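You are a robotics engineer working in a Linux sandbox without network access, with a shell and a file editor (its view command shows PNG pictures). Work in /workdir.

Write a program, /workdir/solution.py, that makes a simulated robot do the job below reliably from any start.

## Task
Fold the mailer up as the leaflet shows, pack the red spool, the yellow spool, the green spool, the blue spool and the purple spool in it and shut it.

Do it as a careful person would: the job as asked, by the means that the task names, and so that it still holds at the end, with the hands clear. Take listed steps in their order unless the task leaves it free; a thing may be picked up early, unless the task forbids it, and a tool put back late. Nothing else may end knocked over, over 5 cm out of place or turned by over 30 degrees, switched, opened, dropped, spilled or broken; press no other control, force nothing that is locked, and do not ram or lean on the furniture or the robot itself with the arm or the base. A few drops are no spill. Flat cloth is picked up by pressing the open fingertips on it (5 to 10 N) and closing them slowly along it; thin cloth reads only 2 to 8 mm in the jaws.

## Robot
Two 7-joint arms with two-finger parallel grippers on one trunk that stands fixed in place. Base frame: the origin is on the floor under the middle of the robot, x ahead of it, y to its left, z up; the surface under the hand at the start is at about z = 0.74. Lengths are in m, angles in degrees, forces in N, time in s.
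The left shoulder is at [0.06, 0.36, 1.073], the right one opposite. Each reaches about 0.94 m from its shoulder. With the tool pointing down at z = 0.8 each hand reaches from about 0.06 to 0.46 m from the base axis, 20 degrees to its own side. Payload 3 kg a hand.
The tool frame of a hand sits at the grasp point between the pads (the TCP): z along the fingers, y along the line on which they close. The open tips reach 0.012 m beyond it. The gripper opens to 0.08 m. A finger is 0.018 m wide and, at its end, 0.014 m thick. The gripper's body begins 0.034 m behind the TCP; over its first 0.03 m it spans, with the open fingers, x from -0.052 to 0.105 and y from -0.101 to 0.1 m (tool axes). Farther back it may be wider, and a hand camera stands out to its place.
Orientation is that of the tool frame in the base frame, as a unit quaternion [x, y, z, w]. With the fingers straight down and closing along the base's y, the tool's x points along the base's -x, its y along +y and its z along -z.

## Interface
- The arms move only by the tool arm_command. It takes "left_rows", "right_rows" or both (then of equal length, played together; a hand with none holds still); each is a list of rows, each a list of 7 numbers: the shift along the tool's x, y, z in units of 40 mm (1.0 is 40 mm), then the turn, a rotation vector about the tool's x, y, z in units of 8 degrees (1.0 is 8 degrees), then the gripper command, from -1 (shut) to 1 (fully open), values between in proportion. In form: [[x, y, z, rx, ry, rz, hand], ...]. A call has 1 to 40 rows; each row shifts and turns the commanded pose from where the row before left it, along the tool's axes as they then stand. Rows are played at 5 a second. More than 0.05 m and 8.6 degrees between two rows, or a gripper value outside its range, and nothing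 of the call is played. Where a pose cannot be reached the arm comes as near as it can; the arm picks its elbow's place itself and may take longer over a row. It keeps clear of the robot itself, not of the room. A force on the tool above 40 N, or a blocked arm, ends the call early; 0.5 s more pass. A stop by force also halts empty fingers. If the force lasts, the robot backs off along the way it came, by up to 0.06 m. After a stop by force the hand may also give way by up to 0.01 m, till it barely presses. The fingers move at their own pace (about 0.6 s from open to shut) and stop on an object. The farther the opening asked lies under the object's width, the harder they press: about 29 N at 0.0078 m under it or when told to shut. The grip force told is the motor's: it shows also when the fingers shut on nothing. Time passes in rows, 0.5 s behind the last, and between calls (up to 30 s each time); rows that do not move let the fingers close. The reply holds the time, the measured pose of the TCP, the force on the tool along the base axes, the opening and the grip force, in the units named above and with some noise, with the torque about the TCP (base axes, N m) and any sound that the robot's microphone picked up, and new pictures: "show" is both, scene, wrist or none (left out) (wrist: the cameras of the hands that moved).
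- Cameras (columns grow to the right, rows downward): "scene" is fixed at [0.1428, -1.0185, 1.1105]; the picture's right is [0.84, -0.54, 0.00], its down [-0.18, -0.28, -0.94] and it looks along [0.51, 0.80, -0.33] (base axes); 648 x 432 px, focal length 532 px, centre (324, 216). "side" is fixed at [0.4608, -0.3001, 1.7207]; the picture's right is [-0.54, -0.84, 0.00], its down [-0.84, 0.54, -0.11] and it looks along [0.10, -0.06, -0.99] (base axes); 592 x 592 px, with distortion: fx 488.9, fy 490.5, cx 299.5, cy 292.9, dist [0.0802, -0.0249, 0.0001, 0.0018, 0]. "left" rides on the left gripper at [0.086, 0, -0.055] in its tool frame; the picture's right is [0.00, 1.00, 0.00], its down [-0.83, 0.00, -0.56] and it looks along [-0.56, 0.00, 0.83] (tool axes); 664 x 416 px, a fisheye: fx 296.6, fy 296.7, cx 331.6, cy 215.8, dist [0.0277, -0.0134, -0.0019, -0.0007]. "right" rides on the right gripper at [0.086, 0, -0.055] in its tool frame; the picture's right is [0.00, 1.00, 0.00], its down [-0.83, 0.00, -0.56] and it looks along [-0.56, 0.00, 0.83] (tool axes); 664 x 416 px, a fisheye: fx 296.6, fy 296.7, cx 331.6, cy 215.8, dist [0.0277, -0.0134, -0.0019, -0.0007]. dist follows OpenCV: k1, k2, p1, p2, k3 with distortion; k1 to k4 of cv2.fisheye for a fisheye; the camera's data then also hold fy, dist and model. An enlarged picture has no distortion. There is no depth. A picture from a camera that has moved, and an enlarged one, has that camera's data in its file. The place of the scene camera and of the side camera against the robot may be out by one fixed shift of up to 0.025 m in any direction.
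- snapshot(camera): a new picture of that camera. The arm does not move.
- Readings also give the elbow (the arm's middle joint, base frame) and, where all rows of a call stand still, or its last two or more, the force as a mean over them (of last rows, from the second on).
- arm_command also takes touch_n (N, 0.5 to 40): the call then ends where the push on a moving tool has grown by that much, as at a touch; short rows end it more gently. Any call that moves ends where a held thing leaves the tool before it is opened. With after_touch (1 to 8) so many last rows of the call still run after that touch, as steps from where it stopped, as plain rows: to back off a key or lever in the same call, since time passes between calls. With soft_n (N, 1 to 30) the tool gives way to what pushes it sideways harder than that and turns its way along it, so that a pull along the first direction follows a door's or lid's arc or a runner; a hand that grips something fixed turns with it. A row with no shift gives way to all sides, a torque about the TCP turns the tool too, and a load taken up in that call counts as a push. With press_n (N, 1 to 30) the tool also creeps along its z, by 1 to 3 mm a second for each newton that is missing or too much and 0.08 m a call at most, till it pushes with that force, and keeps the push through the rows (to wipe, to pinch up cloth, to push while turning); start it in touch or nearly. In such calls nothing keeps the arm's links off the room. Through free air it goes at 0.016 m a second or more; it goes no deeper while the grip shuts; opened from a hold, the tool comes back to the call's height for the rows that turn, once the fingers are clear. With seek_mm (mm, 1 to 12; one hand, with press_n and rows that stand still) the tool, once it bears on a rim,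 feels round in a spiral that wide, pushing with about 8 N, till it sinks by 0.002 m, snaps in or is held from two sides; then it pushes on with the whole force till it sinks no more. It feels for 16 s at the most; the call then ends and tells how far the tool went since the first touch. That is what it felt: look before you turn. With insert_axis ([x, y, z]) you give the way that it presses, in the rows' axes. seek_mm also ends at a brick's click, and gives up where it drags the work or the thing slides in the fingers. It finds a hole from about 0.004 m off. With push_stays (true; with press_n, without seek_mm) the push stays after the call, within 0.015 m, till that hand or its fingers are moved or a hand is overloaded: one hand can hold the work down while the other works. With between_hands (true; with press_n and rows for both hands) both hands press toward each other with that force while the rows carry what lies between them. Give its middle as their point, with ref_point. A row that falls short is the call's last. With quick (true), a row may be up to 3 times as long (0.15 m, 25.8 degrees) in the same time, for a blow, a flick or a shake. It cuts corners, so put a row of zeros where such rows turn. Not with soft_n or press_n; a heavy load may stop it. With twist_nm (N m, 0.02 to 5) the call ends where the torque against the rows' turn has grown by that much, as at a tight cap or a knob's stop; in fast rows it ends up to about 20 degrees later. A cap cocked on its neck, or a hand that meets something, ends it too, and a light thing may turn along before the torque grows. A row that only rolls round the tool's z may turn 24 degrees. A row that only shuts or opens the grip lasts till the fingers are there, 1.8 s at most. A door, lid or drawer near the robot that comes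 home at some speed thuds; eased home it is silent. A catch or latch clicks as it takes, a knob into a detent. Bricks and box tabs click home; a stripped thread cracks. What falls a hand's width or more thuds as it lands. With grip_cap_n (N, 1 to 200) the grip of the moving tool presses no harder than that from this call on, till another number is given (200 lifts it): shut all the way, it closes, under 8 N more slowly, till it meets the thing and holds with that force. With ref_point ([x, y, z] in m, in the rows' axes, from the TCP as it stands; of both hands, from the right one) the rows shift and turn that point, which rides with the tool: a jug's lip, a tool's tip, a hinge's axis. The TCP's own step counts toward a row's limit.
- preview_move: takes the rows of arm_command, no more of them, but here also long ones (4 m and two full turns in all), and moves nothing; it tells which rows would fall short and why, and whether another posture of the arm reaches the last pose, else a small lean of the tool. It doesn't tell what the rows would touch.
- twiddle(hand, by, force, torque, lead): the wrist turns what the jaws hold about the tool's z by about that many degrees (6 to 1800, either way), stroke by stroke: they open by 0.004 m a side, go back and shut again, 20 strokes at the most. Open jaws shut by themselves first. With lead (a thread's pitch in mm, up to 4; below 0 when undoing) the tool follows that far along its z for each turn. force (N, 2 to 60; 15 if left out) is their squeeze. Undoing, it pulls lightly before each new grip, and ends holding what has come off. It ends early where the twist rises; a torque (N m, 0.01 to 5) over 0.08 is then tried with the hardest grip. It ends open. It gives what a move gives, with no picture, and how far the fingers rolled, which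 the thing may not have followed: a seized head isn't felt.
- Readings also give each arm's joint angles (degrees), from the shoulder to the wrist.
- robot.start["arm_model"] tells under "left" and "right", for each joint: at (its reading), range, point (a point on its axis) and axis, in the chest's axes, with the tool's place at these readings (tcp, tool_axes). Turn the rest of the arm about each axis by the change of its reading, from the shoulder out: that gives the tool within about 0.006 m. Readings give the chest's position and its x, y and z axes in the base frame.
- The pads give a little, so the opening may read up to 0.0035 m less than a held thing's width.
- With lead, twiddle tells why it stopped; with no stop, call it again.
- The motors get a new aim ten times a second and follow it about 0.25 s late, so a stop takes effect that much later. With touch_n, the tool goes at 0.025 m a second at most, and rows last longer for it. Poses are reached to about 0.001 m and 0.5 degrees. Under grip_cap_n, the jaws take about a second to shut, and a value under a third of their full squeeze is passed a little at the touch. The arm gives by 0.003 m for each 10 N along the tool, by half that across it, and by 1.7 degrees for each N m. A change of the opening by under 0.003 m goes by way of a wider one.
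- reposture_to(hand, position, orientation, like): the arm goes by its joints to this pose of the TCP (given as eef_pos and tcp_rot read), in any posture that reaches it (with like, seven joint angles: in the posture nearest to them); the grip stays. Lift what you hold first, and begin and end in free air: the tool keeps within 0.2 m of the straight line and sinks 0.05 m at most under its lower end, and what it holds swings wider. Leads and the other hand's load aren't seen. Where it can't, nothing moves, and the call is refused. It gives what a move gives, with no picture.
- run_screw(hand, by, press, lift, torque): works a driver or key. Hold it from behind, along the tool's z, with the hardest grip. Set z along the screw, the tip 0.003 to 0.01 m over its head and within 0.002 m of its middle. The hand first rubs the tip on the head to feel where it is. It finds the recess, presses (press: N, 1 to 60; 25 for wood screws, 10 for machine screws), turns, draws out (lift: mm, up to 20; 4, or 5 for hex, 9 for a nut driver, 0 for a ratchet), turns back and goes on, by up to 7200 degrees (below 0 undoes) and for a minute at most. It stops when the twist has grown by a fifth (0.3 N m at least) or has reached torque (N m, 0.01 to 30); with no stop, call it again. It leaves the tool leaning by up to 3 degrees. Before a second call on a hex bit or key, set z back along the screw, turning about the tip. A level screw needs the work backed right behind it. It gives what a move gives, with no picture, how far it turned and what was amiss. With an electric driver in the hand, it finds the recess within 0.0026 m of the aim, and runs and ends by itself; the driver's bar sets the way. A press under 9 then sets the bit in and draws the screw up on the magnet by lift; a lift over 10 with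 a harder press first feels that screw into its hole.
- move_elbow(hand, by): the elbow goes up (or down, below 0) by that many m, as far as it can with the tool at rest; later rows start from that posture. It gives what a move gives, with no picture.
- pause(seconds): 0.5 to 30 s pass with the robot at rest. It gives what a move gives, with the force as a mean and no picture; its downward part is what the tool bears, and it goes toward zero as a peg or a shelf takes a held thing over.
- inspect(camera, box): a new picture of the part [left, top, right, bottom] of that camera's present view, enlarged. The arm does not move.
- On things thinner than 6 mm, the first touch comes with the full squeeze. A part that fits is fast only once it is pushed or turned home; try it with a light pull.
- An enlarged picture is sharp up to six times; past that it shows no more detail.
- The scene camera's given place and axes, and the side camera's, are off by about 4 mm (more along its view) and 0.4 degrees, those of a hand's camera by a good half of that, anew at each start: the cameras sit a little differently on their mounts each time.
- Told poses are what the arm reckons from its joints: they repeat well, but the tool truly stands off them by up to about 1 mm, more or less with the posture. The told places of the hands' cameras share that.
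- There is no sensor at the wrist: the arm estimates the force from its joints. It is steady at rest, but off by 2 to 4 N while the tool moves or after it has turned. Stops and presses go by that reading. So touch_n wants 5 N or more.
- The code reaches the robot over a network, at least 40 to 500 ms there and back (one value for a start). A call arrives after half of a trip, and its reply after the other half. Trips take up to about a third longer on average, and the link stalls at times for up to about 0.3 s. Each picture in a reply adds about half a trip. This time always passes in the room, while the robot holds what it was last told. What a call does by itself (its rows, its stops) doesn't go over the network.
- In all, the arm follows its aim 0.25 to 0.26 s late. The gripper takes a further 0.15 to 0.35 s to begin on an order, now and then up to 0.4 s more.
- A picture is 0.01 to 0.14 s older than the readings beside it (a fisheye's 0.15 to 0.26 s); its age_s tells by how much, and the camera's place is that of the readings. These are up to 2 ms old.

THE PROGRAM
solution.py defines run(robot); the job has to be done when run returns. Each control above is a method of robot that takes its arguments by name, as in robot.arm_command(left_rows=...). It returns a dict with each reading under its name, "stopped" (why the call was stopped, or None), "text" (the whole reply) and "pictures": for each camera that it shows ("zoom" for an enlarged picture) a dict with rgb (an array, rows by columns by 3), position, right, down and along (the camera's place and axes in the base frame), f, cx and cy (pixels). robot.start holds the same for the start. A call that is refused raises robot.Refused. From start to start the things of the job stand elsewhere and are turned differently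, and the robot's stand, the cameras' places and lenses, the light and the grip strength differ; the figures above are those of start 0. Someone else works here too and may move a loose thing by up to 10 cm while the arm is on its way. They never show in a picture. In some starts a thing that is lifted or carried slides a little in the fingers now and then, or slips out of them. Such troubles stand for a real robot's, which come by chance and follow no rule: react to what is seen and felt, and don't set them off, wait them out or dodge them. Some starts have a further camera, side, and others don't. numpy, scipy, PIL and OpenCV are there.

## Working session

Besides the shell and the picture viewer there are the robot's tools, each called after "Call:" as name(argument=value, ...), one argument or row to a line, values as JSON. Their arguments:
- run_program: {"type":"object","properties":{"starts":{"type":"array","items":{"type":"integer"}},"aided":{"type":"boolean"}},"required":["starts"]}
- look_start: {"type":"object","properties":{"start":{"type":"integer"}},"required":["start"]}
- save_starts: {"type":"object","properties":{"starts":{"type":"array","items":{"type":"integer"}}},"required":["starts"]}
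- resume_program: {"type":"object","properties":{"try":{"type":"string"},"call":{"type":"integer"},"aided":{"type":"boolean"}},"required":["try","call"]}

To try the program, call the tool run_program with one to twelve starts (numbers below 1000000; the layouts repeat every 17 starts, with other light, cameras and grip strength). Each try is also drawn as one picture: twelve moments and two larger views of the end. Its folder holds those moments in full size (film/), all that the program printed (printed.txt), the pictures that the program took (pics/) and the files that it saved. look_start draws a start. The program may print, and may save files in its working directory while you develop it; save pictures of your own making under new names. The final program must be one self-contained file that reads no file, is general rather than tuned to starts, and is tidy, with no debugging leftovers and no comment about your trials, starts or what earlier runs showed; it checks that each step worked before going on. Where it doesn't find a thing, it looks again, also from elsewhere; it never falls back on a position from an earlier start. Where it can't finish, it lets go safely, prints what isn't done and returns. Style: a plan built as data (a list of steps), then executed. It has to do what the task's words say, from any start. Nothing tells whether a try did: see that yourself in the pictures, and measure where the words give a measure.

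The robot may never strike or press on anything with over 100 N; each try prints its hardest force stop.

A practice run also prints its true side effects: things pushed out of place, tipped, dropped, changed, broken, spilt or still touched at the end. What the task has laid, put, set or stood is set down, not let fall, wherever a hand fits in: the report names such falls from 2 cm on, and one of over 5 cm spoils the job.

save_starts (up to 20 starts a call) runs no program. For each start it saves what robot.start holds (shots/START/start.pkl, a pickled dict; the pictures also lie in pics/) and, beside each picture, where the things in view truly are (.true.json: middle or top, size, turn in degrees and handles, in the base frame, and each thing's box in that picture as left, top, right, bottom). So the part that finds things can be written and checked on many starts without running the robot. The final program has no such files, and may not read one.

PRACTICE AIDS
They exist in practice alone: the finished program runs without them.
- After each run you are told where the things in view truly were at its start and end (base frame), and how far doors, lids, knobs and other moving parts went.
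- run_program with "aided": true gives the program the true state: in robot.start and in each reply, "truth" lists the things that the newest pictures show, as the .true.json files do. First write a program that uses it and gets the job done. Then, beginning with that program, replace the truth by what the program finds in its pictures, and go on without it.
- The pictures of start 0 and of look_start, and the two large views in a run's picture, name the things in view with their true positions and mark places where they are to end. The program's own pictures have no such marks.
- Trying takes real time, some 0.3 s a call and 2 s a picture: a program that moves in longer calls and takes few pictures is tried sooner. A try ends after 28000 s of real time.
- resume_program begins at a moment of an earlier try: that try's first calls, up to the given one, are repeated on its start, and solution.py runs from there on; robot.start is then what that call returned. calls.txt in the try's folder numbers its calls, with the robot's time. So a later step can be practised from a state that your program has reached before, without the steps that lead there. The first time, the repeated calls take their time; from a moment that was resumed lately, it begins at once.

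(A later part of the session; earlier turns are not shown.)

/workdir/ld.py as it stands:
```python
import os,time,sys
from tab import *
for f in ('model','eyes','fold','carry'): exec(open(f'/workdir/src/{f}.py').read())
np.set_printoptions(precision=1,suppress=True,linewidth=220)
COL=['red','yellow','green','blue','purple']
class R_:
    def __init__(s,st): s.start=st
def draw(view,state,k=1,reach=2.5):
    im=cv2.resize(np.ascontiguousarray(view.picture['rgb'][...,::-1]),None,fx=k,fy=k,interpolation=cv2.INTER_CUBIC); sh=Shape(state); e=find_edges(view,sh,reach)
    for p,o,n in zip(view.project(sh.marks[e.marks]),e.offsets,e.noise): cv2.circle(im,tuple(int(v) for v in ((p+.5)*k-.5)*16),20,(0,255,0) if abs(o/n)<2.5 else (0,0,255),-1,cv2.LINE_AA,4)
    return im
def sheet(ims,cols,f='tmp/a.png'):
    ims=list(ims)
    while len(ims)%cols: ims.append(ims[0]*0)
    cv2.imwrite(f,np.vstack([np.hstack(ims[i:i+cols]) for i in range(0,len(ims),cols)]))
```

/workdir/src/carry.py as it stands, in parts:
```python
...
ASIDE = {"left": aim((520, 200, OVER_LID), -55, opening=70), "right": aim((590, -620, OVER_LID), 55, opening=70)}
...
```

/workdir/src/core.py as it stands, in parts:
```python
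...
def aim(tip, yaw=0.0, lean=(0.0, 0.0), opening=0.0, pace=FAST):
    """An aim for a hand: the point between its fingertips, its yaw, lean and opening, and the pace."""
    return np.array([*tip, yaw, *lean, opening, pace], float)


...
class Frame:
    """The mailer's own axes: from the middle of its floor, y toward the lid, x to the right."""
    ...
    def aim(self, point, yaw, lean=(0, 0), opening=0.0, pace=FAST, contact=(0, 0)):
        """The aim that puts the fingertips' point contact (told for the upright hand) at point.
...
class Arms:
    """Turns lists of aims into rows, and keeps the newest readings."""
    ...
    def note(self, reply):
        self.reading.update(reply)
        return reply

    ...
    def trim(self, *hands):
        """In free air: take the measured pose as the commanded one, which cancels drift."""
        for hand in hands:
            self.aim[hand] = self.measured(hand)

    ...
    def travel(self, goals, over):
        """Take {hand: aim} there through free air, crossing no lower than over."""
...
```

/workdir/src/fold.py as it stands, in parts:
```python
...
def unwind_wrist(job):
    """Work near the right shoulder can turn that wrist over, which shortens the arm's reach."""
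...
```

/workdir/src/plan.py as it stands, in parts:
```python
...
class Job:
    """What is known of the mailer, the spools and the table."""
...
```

View /workdir/start0/pics/000_scene.png

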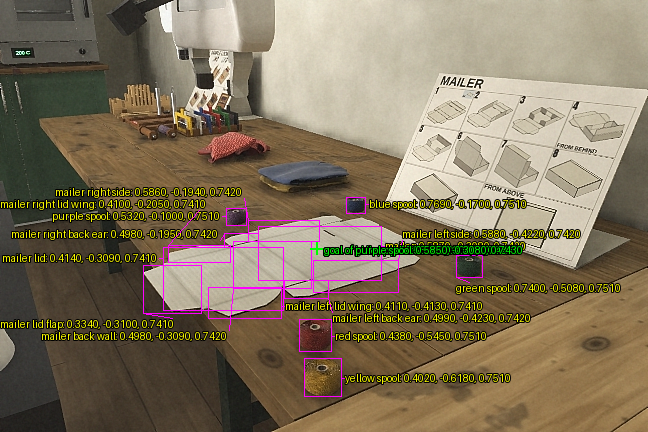

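View /workdir/runs/047_start26/film.png

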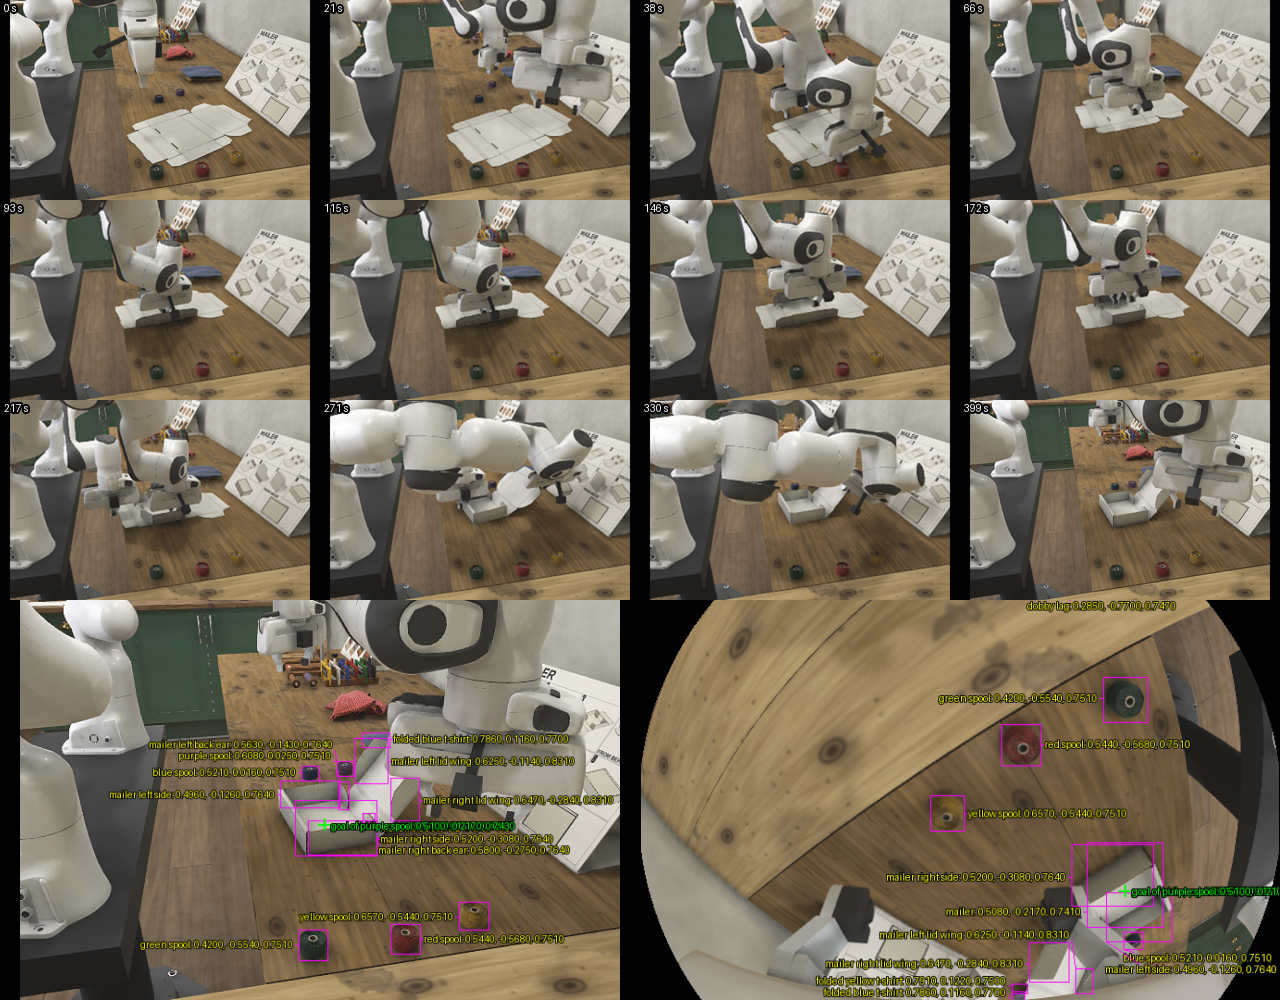

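```bash
cd /workdir && python3 t2.py; cat dry.py; cat tab.py
```

```text
0 [ 500. -210.    8.] l:purple@-45 r:blue@30 SS32 EE37 SS23 0.4
1 [ 470. -190.    0.] l:purple@-45 r:blue@15 r:red@45 SS28 0.1
2 [ 500. -250.    4.] l:purple@-45 r:blue@45 r:yellow@30 r:green@45 S13 FF10 S13 FF9 SS21 0.3
3 [ 450. -320.   12.] l:purple@-45 l:blue@-45 r:red@45 r:green@45 SS18 0.1
4 [ 500. -210.    8.] l:blue@-45 l:purple@-45 FF16 SS16 0.1
5 [ 500. -210.    8.] l:blue@-45 l:purple@-45 SS25 0.1
6 [ 500. -250.    4.] r:purple@45 r:blue@45 r:red@45 SS24 0.2
7 [ 500. -250.    4.] l:purple@-45 l:blue@-45 r:yellow@45 FF17 SS14 0.2
8 [ 490. -210.    4.] l:purple@-45 l:blue@-45 SS25 0.1
9 [ 500. -200.    8.] l:purple@-45 l:blue@-45 SS23 0.1
10 [ 500. -200.    8.] l:purple@-45 r:blue@45 r:red@45 r:green@45 FF18 SS23 0.2
11 [ 500. -200.    8.] l:purple@-45 l:blue@-45 r:green@45 r:yellow@30 SS22 0.1
12 [ 470. -310.   12.] l:blue@-45 r:purple@45 SS17 0.1
13 [ 500. -200.    8.] l:purple@-45 l:blue@-45 SS26 0.1
14 [ 480. -300.    4.] l:purple@-45 l:blue@-45 r:yellow@30 S13 SS20 0.1
15 [ 480. -180.    8.] l:blue@-30 l:purple@-45 r:yellow@45 r:green@45 SS26 0.1
16 [ 500. -200.    8.] l:blue@-45 r:purple@30 SS38 EE37 SS23 0.3
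# dry run of the folding steps: records aims, checks IK and footprint
import sys,pickle,numpy as np
from kin import *
for f in ('model','fold'): exec(open(f'src/{f}.py').read())
class FA(Arms):
    def __init__(s): s.aim={h:aim([470,-200-200*SIDE[h],100],90*SIDE[h]) for h in HANDS}; s.rec=[]; s.tag=''
    def trim(s,*h): pass
    def wait(s,t): s.rec.append((s.tag,None,t))
    def opening(s,h): return 9
    def force(s,h): return np.zeros(3)
    def measured(s,h): return s.aim[h]
    def move(s,paths):
        for i in range(max(map(len, paths.values()))):
            g={h:p[min(i,len(p)-1)] for h,p in paths.items()}; n=max(s.row_count(s.aim[h],g[h]) for h in g)
            tr={h:np.linspace(s.aim[h],g[h],n+1)[1:] for h in g}
            for k in range(n):
                for h in g: s.aim[h]=changed(tr[h][k],opening=g[h][6],pace=FAST)
                s.rec.append((s.tag,dict(s.aim),.2))
        s.rec.append((s.tag,None,.8))
class FJ:
    def __init__(s,fr): s.frame=fr; s.arms=FA(); s.angles={k:0 for k in PANELS}
    def look(s,*h,loose=(),expect={}): s.angles.update(expect)
    def require(s,*a): pass
def dry(pose):
    j=FJ(Frame(*pose))
    for f,*a in [(fold_side,'right'),(fold_side,'left'),(fold_ears,'left'),(fold_ears,'right'),(lift_front,),(roll_front,),(seat_front,),(raise_lid,),(fold_wings_and_flap,),(shut,)]:
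        j.arms.tag=f.__name__+' '+' '.join(a); f(j,*a)
    return j
def boxes(o): return [((-9,9),(-o/2-14.5,o/2+14.5),(-6,12)),((-10,10),(-o/2-25,o/2+25),(-34,-24)),((-22,22),(-100,100),(-95,-34)),((-52,-28),(-30,30),(-80,-45)),((70,105),(-17,17),(-75,-45)),((-45,45),(-45,45),(-280,-100))]
def pts(a):
    p,R=tcp_of(a); return p+np.vstack([np.array(np.meshgrid(*[np.linspace(*r,3) for r in b])).reshape(3,-1).T for b in boxes(a[6])])@R.T
if __name__=='__main__':
    j=dry((500,-200,0)); tags=list(dict.fromkeys(r[0] for r in j.arms.rec))
    import cv2
    im=np.full((350,400,3),255,'u1')
    for t in tags:
        P=j.frame.from_base(np.vstack([pts(r[1][h]) for r in j.arms.rec if r[0]==t and r[1] for h in HANDS]))
        P=np.vstack([P,[0,0,0]]); lo=P[P[:,2]<28]; mid=P[P[:,2]<50]; k=np.argmax(P[:,1]-.3*P[:,2])
        print(t,round(sum(r[2] for r in j.arms.rec if r[0]==t)),'s <28',lo.min(0)[:2],lo.max(0)[:2],'<50',mid.min(0)[:2],mid.max(0)[:2],'leaf',P[k])
        for Q,c in((mid,(255,150,0)),(lo,(0,0,255))):
            for q in Q: cv2.circle(im,(int(200+q[0]/2),int(190-q[1]/2)),1,c,-1)
    for p in PANELS.values(): cv2.polylines(im,[np.int32(np.array(p.outline)*[.5,-.5]+[200,190])],True,(0,0,0))
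    cv2.imwrite('tmp/a.png',cv2.resize(im,None,fx=1.5,fy=1.5))
    for pose in ((445,-200,4),(495,-200,4),(495,-250,4),(495,-240,0),(455,-290,0),(475,-290,0),(465,-310,4)):
        j=dry(pose); out=[]
        for h in HANDS:
            D=[]
            for t,a,_ in j.arms.rec:
                if a:
                    p,R=tcp_of(a[h]); v=p-210*R[:,2]-[*SHOULDER[h],333]; ax=v@R[:,2]; D.append((np.hypot(np.linalg.norm(v-ax*R[:,2])-88,ax),t))
            out+=[h,f'{min(D)[0]:.0f} {min(D)[1]}',f'{max(D)[0]:.0f} {max(D)[1]}']
        print(pose,*out,round(apart(j.frame.to_base((-45,215,0)),SHOULDER['left'])))
import json,glob,numpy as np,pickle
exec(open('src/core.py').read())
def truth(n):
    T={}
    for f in glob.glob(f'shots/{n}/pics/*.true.json'):
        d=json.load(open(f))
        for t in (d if isinstance(d,list) else d['things']): T[t['name']]=t
    return T
if __name__=='__main__':
  np.set_printoptions(precision=0,suppress=True)
  for n in range(17):
    T=truth(n); m=T['mailer']; fr=Frame(m['centre'][0]*1e3,m['centre'][1]*1e3,m['yaw']+90)
    L=fr.to_base([-146,48,0]); c=fr.to_base([0,53,0]); s=pickle.load(open(f'shots/{n}/start.pkl','rb'))
    print(n,fr.pose,'mid',c[:2],'Ld',int(np.hypot(L[0]-60,L[1]-360)),*[k[0]+str(np.array(T[k+' spool']['centre'][:2])*1e3) for k in('red','yellow','green','blue','purple') if k+' spool' in T],'side' in s['pictures'],[k for k in T if 'mailer' not in k and 'spool' not in k])
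```

View /workdir/tmp/a.png

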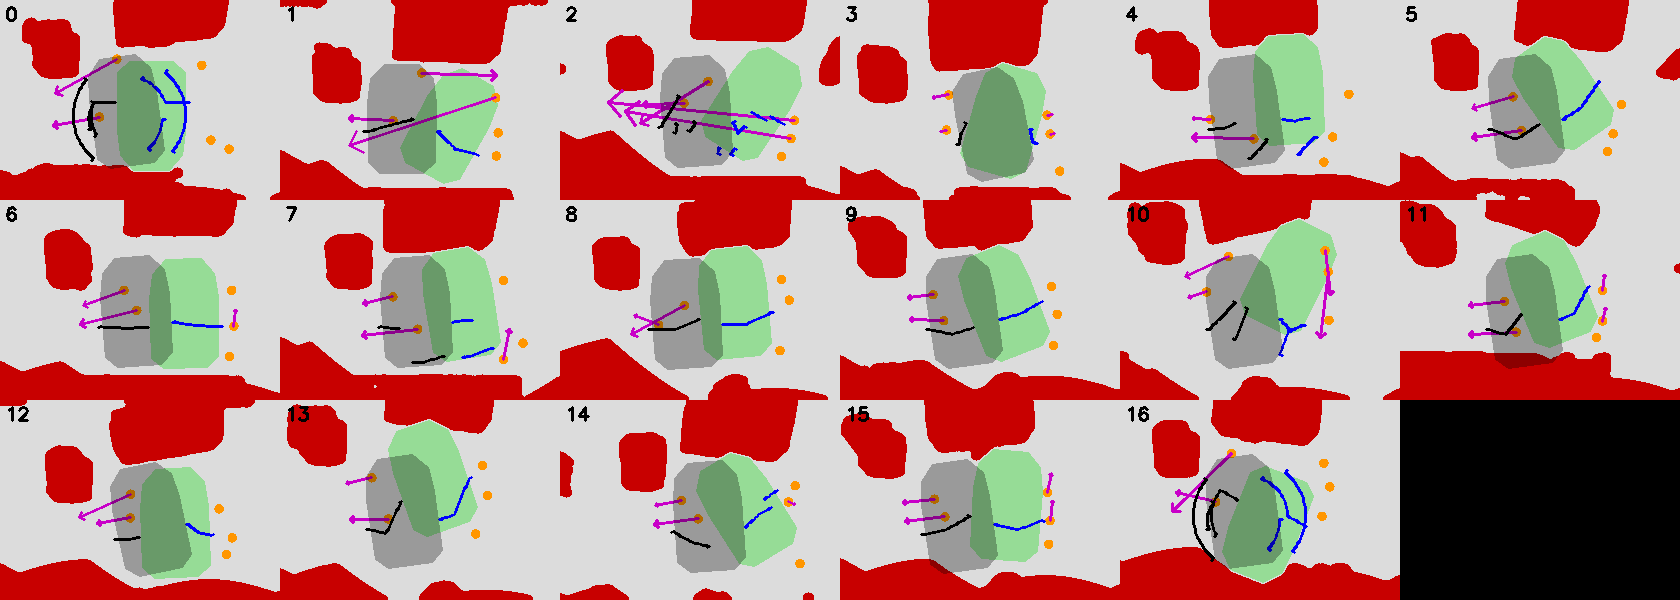

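```bash
cd /workdir && cat old/e14.py; ./lg 027_start9 | cut -c1-170 | head -70
```

```text
def main(robot):
    A=Arms(robot); _take(robot.start); fr=true_frame(); h='right'
    back=lambda y,z,o,pace=SLOW:fr.aim((0,y+o/2,z),90,opening=o,pace=pace)
    A.move({h:[back(*p) for p in ((-73,49,38),(-72,40,38),(-68.5,28,38),(-68,21,31),(-68,7,31))]}); state(A,fr,'down',h)
    for p in ((-68,7,22),(-66,8,6)):
        A.move({h:[back(*p)]*3}); state(A,fr,str(p),h)
    if A.opening(h)>12:
        for p in ((-70,6,26),(-66,6,0)):
            A.move({h:[back(*p)]*3}); state(A,fr,str(p),h)
        if A.opening(h)>12: return
    A.move({h:[back(-78,9.5,30)]*3+[back(-78,62,30,25)]}); A.trim(h); fr=true_frame(); state(A,fr,'up',h)
    zoom(A,'scene',fr.to_base((60,-55,30)),60)
    A.move({h:[back(-62,62,0)]*4+[back(-62,54,0)]}); state(A,fr,'over',h)
    for z in (47,44,41,38):
        A.move({h:[back(-62,z,0)]}); state(A,fr,f'seat{z}',h)
    A.move({h:[back(-62,62,0,EASY)]}); A.trim(h); state(A,fr,'seated',h)
    zoom(A,'scene',fr.to_base((60,-55,30)),60)
    log(A.reading['right_joint angles'],A.reading['left_joint angles'])
165.9 down: fw=88 iw=54 lbe=91 lfe=90 ls=90 rfe=90 wt=96 |480,-204,2 y-90 t0 r@[0.1 -53.4 4.8] d[0.1 -0.9 -2.2] F[1 -1 -1] o31
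167.3 (-68, 7, 22): bw=1 fw=89 iw=64 lbe=91 lfe=90 ls=90 rfe=90 wt=95 |480,-204,3 y-90 t1 r@[-0 -56.5 5.2] d[-0 0.5 -1.8] F[-2 3 -1] o24
168.8 (-66, 8, 6): bw=1 fw=89 iw=100 lbe=91 lfe=90 ls=89 rfe=90 wt=72 |478,-205,3 y-90 t1 r@[0.3 -63.6 6.1] d[0.3 -0.6 -1.9] F[1 0 -1] o14
170.4 (-70, 6, 26): fw=89 iw=101 lbe=91 lfe=90 ls=88 rfe=90 wt=72 |480,-204,2 y-90 t0 r@[-0.1 -57.3 4.7] d[-0.1 -0.3 -1.3] F[1 -2 -1] o26
172.1 (-66, 6, 0): fw=90 iw=109 lbe=91 lfe=90 ls=88 rfe=90 wt=71 |479,-205,2 y-90 t0 r@[0.3 -65.7 4.5] d[0.3 0.3 -1.5] F[1 2 -2] o9
174.3 up: fw=90 iw=105 lbe=91 lfe=90 ls=88 rfe=90 wt=74 |479,-205,2 y-90 t0 r@[-0.2 -61.6 60.4] d[0 0 0] F[-1 -1 -0] o30
177.2 over: fw=90 iw=104 lbe=91 lfe=90 ls=88 rfe=90 wt=75 |479,-205,2 y-90 t0 r@[-0.4 -61.8 53.8] d[-0.4 0.2 -0.2] F[-1 -0 -2] o0
 TEXT heard: click, click
178.4 seat47: fw=89 iw=98 lbe=91 lfe=90 ls=89 rfe=90 wt=81 |479,-205,1 y-90 t0 r@[-0.3 -61.7 49 ] d[-0.3 0.3 2 ] F[-1 -1 5] o0
179.4 seat44: fw=90 iw=98 lbe=91 lfe=90 ls=89 rfe=90 wt=81 |479,-205,1 y-90 t0 r@[-0.3 -61.6 48.8] d[-0.3 0.4 4.8] F[0 -2 13] o0
180.4 seat41: fw=90 iw=93 lbe=91 lfe=90 ls=89 rfe=90 wt=86 |479,-205,1 y-90 t0 r@[-0.3 -61.5 48.2] d[-0.3 0.5 7.2] F[2 -3 20] o0
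181.3 seat38: fw=90 iw=90 lbe=91 lfe=90 ls=89 rfe=90 wt=89 |479,-205,1 y-90 t0 r@[-0.3 -61 47.9] d[-0.3 1 9.9] F[3 -3 27] o0
182.6 seated: fw=89 iw=90 lbe=91 lfe=90 ls=89 rfe=90 wt=89 |479,-205,2 y-90 t0 r@[-0.5 -61.9 61.8] d[0 0 0] F[-0 1 -2] o0
[49.8, 31.1, -34.5, 125.8, -146.3, -32.5, 79.9] [25.5, 54.6, 19.4, 89.9, -12.4, 30.1, -43.7]
```

```bash
cd /workdir && cat old/e12.py | head -60; ./lg 020_start9 | cut -c1-150 | tail -40
```

```text
def main(robot):
    A=Arms(robot); _take(robot.start); fr=true_frame(); h='right'
    back=lambda y,z,o,pace=SLOW:fr.aim((0,y+o/2,z),90,opening=o,pace=pace)
    A.move({h:[back(*p) for p in ((-73,49,38),(-72,40,38),(-68.5,28,38),(-68,21,29),(-68,12,29))]}); state(A,fr,'down',h)
    for p in ((-68,9,22),(-66,9.5,6),(-66,9.5,6),(-71,7,26),(-66,7.5,6),(-66,8,6)):
        A.move({h:[back(*p)]*3}); state(A,fr,str(p),h); log(A.reading['right_finger_force'])
    zoom(A,'scene',fr.to_base((60,-55,40)),50)
    A.move({h:[fr.aim((0,-63,9),90,opening=30)]*3}); state(A,fr,f'open',h)
90.0 swept: lbe=161 ls=75 rs=79 |473,-201,1 y-90 t0 l@[-73 46.2 10.2] d[-0.4 0.6 0.5] F[1 -2 5] o0
95.6 ear: lbe=92 ls=75 rs=79 |473,-201,1 y-90 t0 l@[-75.6 98.9 59.5] d[-0.3 -0.1 -0 ] F[1 -1 3] o0
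100.7 swept: lfe=115 ls=87 rs=79 |474,-202,1 y-90 t0 l@[-52.6 -62.9 10.2] d[-0.3 0.5 -0 ] F[1 -2 5] o0
102.8 ear: lfe=58 ls=78 rs=79 |474,-202,1 y-90 t0 l@[-74.9 -98.7 58.9] d[0.4 0.3 -0.6] F[-1 -2 3] o0
113.3 swept: lbe=92 lfe=58 ls=78 rbe=158 rs=75 |474,-202,1 y-90 t0 r@[72.4 44.8 9.9] d[-0.2 -0.8 0.2] F[3 3 -5] o0
118.8 ear: lbe=91 lfe=58 ls=78 rbe=88 rs=75 |476,-203,1 y-90 t0 r@[74.9 97.9 60 ] d[-0.3 -1.2 0.5] F[1 0 -6] o0
125.0 swept: lbe=91 lfe=58 ls=78 rfe=125 rs=80 |477,-202,1 y-90 t0 r@[57.3 -55.7 10.3] d[-0.1 -0.1 0.6] F[3 0 -5] o0
127.4 ear: lbe=91 lfe=58 ls=78 rfe=63 rs=77 |477,-202,1 y-90 t0 r@[75.4 -99.9 58.6] d[0.2 -0.9 -0.9] F[2 2 -6] o0
135.6 hold: lbe=91 lfe=58 ls=78 rbe=88 rfe=63 |477,-203,1 y-90 t0 l@[-50.7 35.7 3.4] d[1.1 1.1 8.4] F[-3 -4 18] o0
142.6 lift: fw=35 iw=12 lbe=92 lfe=68 ls=76 rbe=88 rfe=65 wt=32 |479,-203,1 y-90 t0 r@[16.3 -125.7 74.9] d[1.3 -1.6 0.5] F[5 -2 -5] o0
145.0 rel: fw=12 lbe=92 lfe=58 ls=76 rbe=88 rfe=63 wt=12 |479,-203,1 y-90 t0 r@[15.7 -176.6 27.5] d[0.7 -0.2 -0.2] F[0 2 -8] o0
148.7 hold: fw=12 lbe=91 ls=76 rfe=63 wt=12 |479,-204,2 y-90 t0 l@[-66.4 98.6 5.3] d[0.6 0.6 8.4] F[-5 -6 21] o0
154.3 (-95, 74): fw=44 iw=12 lbe=91 lfe=73 ls=76 wt=38 |480,-204,1 y-90 t0 r@[1.1 -136.3 75.6] d[1.1 -1.8 1.6] F[2 -1 -2] o50
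155.9 (-66, 79): fw=64 iw=12 lbe=91 lfe=82 ls=76 wt=42 |480,-204,1 y-90 t0 r@[1 -106.6 80.9] d[1 -1.1 1.9] F[3 0 -2] o50
157.3 (-45, 75): fw=79 iw=12 lbe=91 lfe=86 rfe=90 wt=46 |480,-204,1 y-90 t0 r@[1 -84.4 77 ] d[1 0.1 2 ] F[3 2 -1] o50
158.8 (-28, 64): fw=91 iw=13 lbe=91 lfe=101 ls=80 rfe=110 wt=52 |480,-204,1 y-90 t0 r@[1.1 -66.9 66.6] d[1.1 0.6 2.6] F[1 2 -0] o50
160.2 (-20, 49): fw=92 iw=28 lbe=91 lfe=101 ls=83 rfe=110 wt=58 |480,-204,1 y-90 t0 r@[1.2 -61.1 52.8] d[1.2 -1.6 3.8] F[5 -2 2] o50
161.7 (-22, 35): fw=91 iw=39 lbe=91 lfe=96 ls=84 rfe=94 wt=55 |481,-204,1 y-90 t0 r@[0.7 -60.1 49.7] d[0 0 0] F[1 -3 2] o50
```

```bash
cd /workdir && grep -n -A12 "def flatten" old/*.py old/src3/*.py | head -30; ./lg 035_start9 | cut -c1-190 | tail -14; ./lg 037_start9 | cut -c1-190 | head -14
```

```text
old/src3/lib.py:106:def flatten(A, fr, hand, f):
old/src3/lib.py-107-    A.move({hand: [f.aim(a, 55, 34, 9) for a in np.linspace(66, 0, 10)[1:]]})
old/src3/lib.py-108-    A.move({hand: [f.aim(0, 25, 34, 9), f.aim(0, -16, 34, 9, 6)]}); state(A, fr, ' pushed', hand)
old/src3/lib.py-109-    A.move({hand: [f.aim(0, -16, 0, 1.5)] * 5}); state(A, fr, ' flat', hand)
205.6 under: (bw44) |477,-201,17 y-88 t13 r@[66.3 244.7 51.9] d[3.2 1.8 1.8] F[4 4 2] o0
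208.6 down: l=11 (bw34) |483,-201,4 y-87 t2 l@[-40.1 -62.8 5 ] d[-0.1 0.3 10 ] F[-7 -5 24] o9 r@[64.3 228.6 90.3] d[1.2 0.1 0.4] F[1 1 -0] o0
212.3 up: l=14 lf=-1 (bw92) |482,-203,3 y-88 t2 r@[64.3 49.6 172.1] d[1.2 -0.1 0.3] F[-0 -0 -1] o0
218.2 rest: bw=42 |482,-204,2 y-89 t0 r@[177.6 207.2 122.5] d[0.5 0.4 0.7] F[-1 -0 -0] o0
228.4 pinched: bw=42 llw=1 l=14 rlw=-2 |479,-198,3 y-90 t1 l@[-113 144.2 98.3] d[0 -0.4 -0.2] F[-0 -3 4] o3 r@[112.7 144.4 99.8] d[-0.3 -0.2 1.3] F[-2 -2 3] o2
235.6 turned: bw=37 l=20 rlw=111 |478,-199,5 y-89 t2 r@[76.8 125.2 114.2] d[-0.5 0.6 2.3] F[-3 -4 11] o2
242.0 let go: bw=45 llw=2 l=11 rlw=61 |480,-197,1 y-91 t0 r@[110.2 103.4 126.7] d[0.9 0.6 0.3] F[-0 -2 5] o24
249.2 pushed: bw=44 llw=1 l=12 rlw=126 |481,-197,2 y-90 t0 r@[72.6 137.3 104 ] d[1.6 0.1 0.5] F[2 -1 3] o34
251.0 flat: bw=44 llw=1 l=12 rlw=172 |483,-199,2 y-90 t0 r@[72.2 143.3 99.8] d[1.2 -0.1 0.4] F[3 -3 4] o4
258.2 turned: bw=45 llw=112 l=10 rlw=172 |483,-202,2 y-89 t0 l@[-80.5 125.1 110.6] d[-3.3 0.6 -1.2] F[-7 -1 3] o3
264.8 let go: bw=44 llw=62 l=11 rlw=172 |483,-197,2 y-90 t0 l@[-110 103.1 126.4] d[-0.7 0.3 -0 ] F[-1 -1 4] o25
272.1 pushed: bw=44 llw=121 l=11 rlw=172 |486,-194,2 y-92 t0 l@[-71.9 137.3 103.6] d[-0.9 0.2 0.1] F[-2 -3 5] o35
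273.9 flat: bw=45 llw=172 l=11 rlw=172 |484,-195,3 y-90 t1 l@[-71.8 143.2 100.1] d[-0.8 -0.1 0.7] F[-2 -2 4] o5
278.5 rest: bw=43 llw=98 l=8 rlw=104 |484,-197,1 y-85 t0 l@[-147.3 137.3 103.7] d[-0.3 0.2 0.2] F[-0 -3 5] o34 r@[147.9 137.9 104.3] d[0.9 0.7 0.8] F[-1 -2 1] o34
[array([1., -0., -1., 1., -0., -0., -5., -28]), array([0., 1., -1., -1., -1., 0., -4., -28])]
278.3 rest: bw=43 llw=172 l=12 rlw=103 |483,-198,4 y-89 t2 r@[135.9 137.1 103.3] d[-1.1 -0.5 0.1] F[-2 -1 1] o34
286.9 pinched: bw=43 llw=172 l=12 rlw=103 |484,-199,4 y-88 t2 r@[41.7 187.3 153.8] d[-0.3 0.2 -0.2] F[-3 -8 11] o3
[5 45 -8 79 39 94 87]
290.7 turned: bw=42 llw=172 l=14 lf=106 rlw=103 |484,-202,3 y-88 t1 r@[42.6 148.7 141.9] d[0.6 1.1 0.7] F[-2 2 15] o3
[6 19 -2 138 140 57 -64]
298.7 let go: bw=43 llw=104 l=7 lf=53 rlw=103 |484,-197,1 y-89 t0 r@[41.3 152.7 188.2] d[-0.7 0.9 -1 ] F[-3 -4 8] o25
[9 12 -2 128 67 36 34]
317.3 red 37 [-46.6 -9 14 ]: bw=43 llw=104 rlw=103 |483,-197,1 y-89 t0
329.1 yellow 37 [-1.4 -8.8 14 ]: bw=42 llw=104 rlw=103 |481,-197,1 y-89 t0
339.7 green 37 [47.6 -9.2 14 ]: bw=42 llw=104 rlw=103 |480,-197,1 y-89 t0
351.5 blue 37 [29.4 34.1 14 ]: llw=104 rlw=103 (bw42) |480,-197,1 y-89 t0
361.9 purple 37 [-30.6 33.2 14 ]: llw=104 rlw=103 (bw42) |480,-197,1 y-89 t0
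369.4 hold: bw=42 lf=53 |480,-198,1 y-89 t0 l@[-39.1 -68.3 46.7] d[0.9 -0.3 7.7] F[-6 -3 21] o0
```

```bash
cd /workdir && cat > x3.py <<'EOF'
def run(robot):
    global VERBOSE,log; VERBOSE=False; L=log
    A=Arms(robot); J=lambda:np.round(A.reading['right_joint angles'])
    A.travel({'left':ASIDE['left']},60)
    for fr in (Frame(475,-170,0),Frame(475,-238,-8),Frame(440,-140,6)):
      for like in ([-30,40,60,125,-75,50,-60],):
        A.travel({'right':ASIDE['right']},60); A.note(robot.move_elbow(hand='right',by=.1))
        at=lambda z,l,y=0:fr.aim((68,y,z),90,(l,0),contact=(9,0))
        A.travel({'right':at(105,12)},65); L(fr.pose,'before',J(),A.reading['right_elbow'],A.reading['t'])
        A.note(robot.reposture_to(hand="right", position=A.reading["right_eef_pos"],orientation=A.reading["right_tcp_rot"], like=like)); A.trim('right')
        L(' after',J(),A.reading['right_elbow'],A.reading['t'])
        A.travel({'right':at(8,12)},0); L(' down',J(),A.reading['right_elbow'])
        A.travel({'right':at(8,0,33)},0); L(' down',J(),A.reading['right_elbow'])
        A.note(robot.move_elbow(hand='right',by=-.04)); L(' more',J(),A.reading['right_elbow'])
    job=Job.__new__(Job); job.arms=A
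    A.travel({'right':aim((300,-260,30),90)},60); A.travel({'right':aim((270,-200,30),90)},0); A.travel({'right':aim((480,-270,60),90)},0); L('flip?',J())
    unwind_wrist(job); L('unwound',J())
EOF
./mk x3.py
```

```text
(no output)
```

Call:
run_program(
  starts=[26],
  aided=true,
)

```text
start 26: the program ran to its end; ended at 62 s after 28 calls; force stops 0; side effects: none; picture: runs/049_start26/film.png
truly, at the start (base frame, m): mailer middle [0.538, -0.371, 0.741], turned -69.0 degrees; red spool middle [0.544, -0.568, 0.751], turned -3.0 degrees; mailer inside top [0.539, -0.371, 0.743], turned -69.0 degrees; yellow spool middle [0.657, -0.544, 0.751], turned -110.0 degrees; green spool middle [0.42, -0.554, 0.751], turned 93.0 degrees; blue spool middle [0.515, -0.116, 0.751], turned 23.0 degrees; purple spool middle [0.619, -0.074, 0.751], turned -94.0 degrees; mailer inner wall middle [0.406, -0.421, 0.741], turned to 0.0 degrees (shut 90.0, open 0.0); mailer wall top middle [0.43, -0.412, 0.741], turned to -0.0 degrees (shut 90.0, open 0.0); mailer front wall middle [0.454, -0.403, 0.741], turned to -0.0 degrees (shut 90.0, open 0.0); mailer right front ear middle [0.492, -0.51, 0.741], turned to -0.0 degrees (shut 90.0, open 0.0); mailer right side middle [0.578, -0.478, 0.741], turned to 0.0 degrees (shut 90.0, open 0.0); mailer left front ear middle [0.412, -0.297, 0.741], turned to -0.0 degrees (shut 90.0, open 0.0); mailer left side middle [0.497, -0.264, 0.741], turned to 0.0 degrees (shut 90.0, open 0.0); mailer back wall middle [0.621, -0.34, 0.741], turned to -0.0 degrees (shut 90.0, open 0.0); mailer right back ear middle [0.661, -0.447, 0.741], turned to 0.0 degrees (shut 90.0, open 0.0)
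truly, at the end (base frame, m): mailer middle [0.538, -0.371, 0.741], turned -69.0 degrees; red spool middle [0.544, -0.568, 0.751], turned -3.0 degrees; mailer inside top [0.539, -0.371, 0.743], turned -69.0 degrees; yellow spool middle [0.657, -0.544, 0.751], turned -110.0 degrees; green spool middle [0.42, -0.554, 0.751], turned 93.0 degrees; blue spool middle [0.515, -0.116, 0.751], turned 23.0 degrees; purple spool middle [0.619, -0.074, 0.751], turned -94.0 degrees; mailer left front ear middle [0.412, -0.297, 0.741], turned to -0.0 degrees (shut 90.0, open 0.0); mailer inner wall middle [0.406, -0.421, 0.741], turned to 0.0 degrees (shut 90.0, open 0.0); mailer wall top middle [0.43, -0.412, 0.741], turned to -0.0 degrees (shut 90.0, open 0.0); mailer front wall middle [0.454, -0.403, 0.741], turned to -0.0 degrees (shut 90.0, open 0.0); mailer left side middle [0.497, -0.264, 0.741], turned to 0.0 degrees (shut 90.0, open 0.0); mailer right front ear middle [0.492, -0.51, 0.741], turned to -0.0 degrees (shut 90.0, open 0.0); mailer left back ear middle [0.581, -0.233, 0.741], turned to 0.0 degrees (shut 90.0, open 0.0); mailer right side middle [0.578, -0.478, 0.741], turned to 0.0 degrees (shut 90.0, open 0.0); mailer back wall middle [0.621, -0.34, 0.741], turned to -0.0 degrees (shut 90.0, open 0.0)
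truly, parts that move: mailer inner wall turns from 90 (shut) to 0 (open) degrees: 0 at the start, 0 to 0 on the way, 0 at the end; mailer wall top turns from 90 (shut) to 0 (open) degrees: -0 at the start, -0 to -0 on the way, -0 at the end; mailer front wall turns from 90 (shut) to 0 (open) degrees: -0 at the start, -0 to -0 on the way, -0 at the end; mailer right front ear turns from 90 (shut) to 0 (open) degrees: -0 at the start, -0 to -0 on the way, -0 at the end; mailer right side turns from 90 (shut) to 0 (open) degrees: 0 at the start, 0 to 0 on the way, 0 at the end; mailer left front ear turns from 90 (shut) to 0 (open) degrees: -0 at the start, -0 to -0 on the way, -0 at the end; mailer left side turns from 90 (shut) to 0 (open) degrees: 0 at the start, 0 to 0 on the way, 0 at the end; mailer back wall turns from 90 (shut) to 0 (open) degrees: -0 at the start, -0 to -0 on the way, -0 at the end
```

```bash
cd /workdir && ./lg 049
```

```text
 TEXT right hand out of reach, approached as far as the arm can: row 1
[475 -170 0] before [1 5 16 151 27 23 -98] [0.167, -0.3361, 1.3809] 9.5
 after [-71 34 75 149 -45 29 -47] [0.1979, -0.515, 1.325] 12.4
 down [-46 40 46 143 -63 18 -36] [0.274, -0.497, 1.278]
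 down [-36 38 44 136 -62 29 -30] [0.2891, -0.4571, 1.2851]
 more [-48 48 55 135 -74 40 -25] [0.289, -0.514, 1.2479]
 TEXT right hand out of reach, approached as far as the arm can: row 1
[475 -238 -8] before [-32 3 40 155 28 21 -99] [0.1551, -0.357, 1.3851] 25.2
 after [-80 20 79 155 -23 20 -63] [0.1601, -0.4681, 1.3641] 27.3
 down [-41 29 34 150 -38 6 -55] [0.2532, -0.4641, 1.315]
 down [-23 27 23 143 -42 16 -44] [0.2678, -0.412, 1.3188]
 more [-50 38 47 139 -68 30 -27] [0.2611, -0.5052, 1.286]
 TEXT right hand out of reach, approached as far as the arm can: row 1
[440 -140 6] before [-52 10 70 154 9 20 -86] [0.1701, -0.375, 1.38] 40.0
 after [-70 34 78 151 -46 29 -47] [0.2021, -0.509, 1.327] 42.2
 down [-43 39 46 145 -65 17 -35] [0.2791, -0.482, 1.282]
 down [-33 37 44 138 -64 28 -29] [0.2909, -0.4399, 1.2891]
 more [-45 47 56 137 -76 39 -24] [0.2949, -0.499, 1.2529]
flip? [-97 -34 118 145 61 34 -120]
unwound [36 -22 -49 174 -56 16 -49]
```

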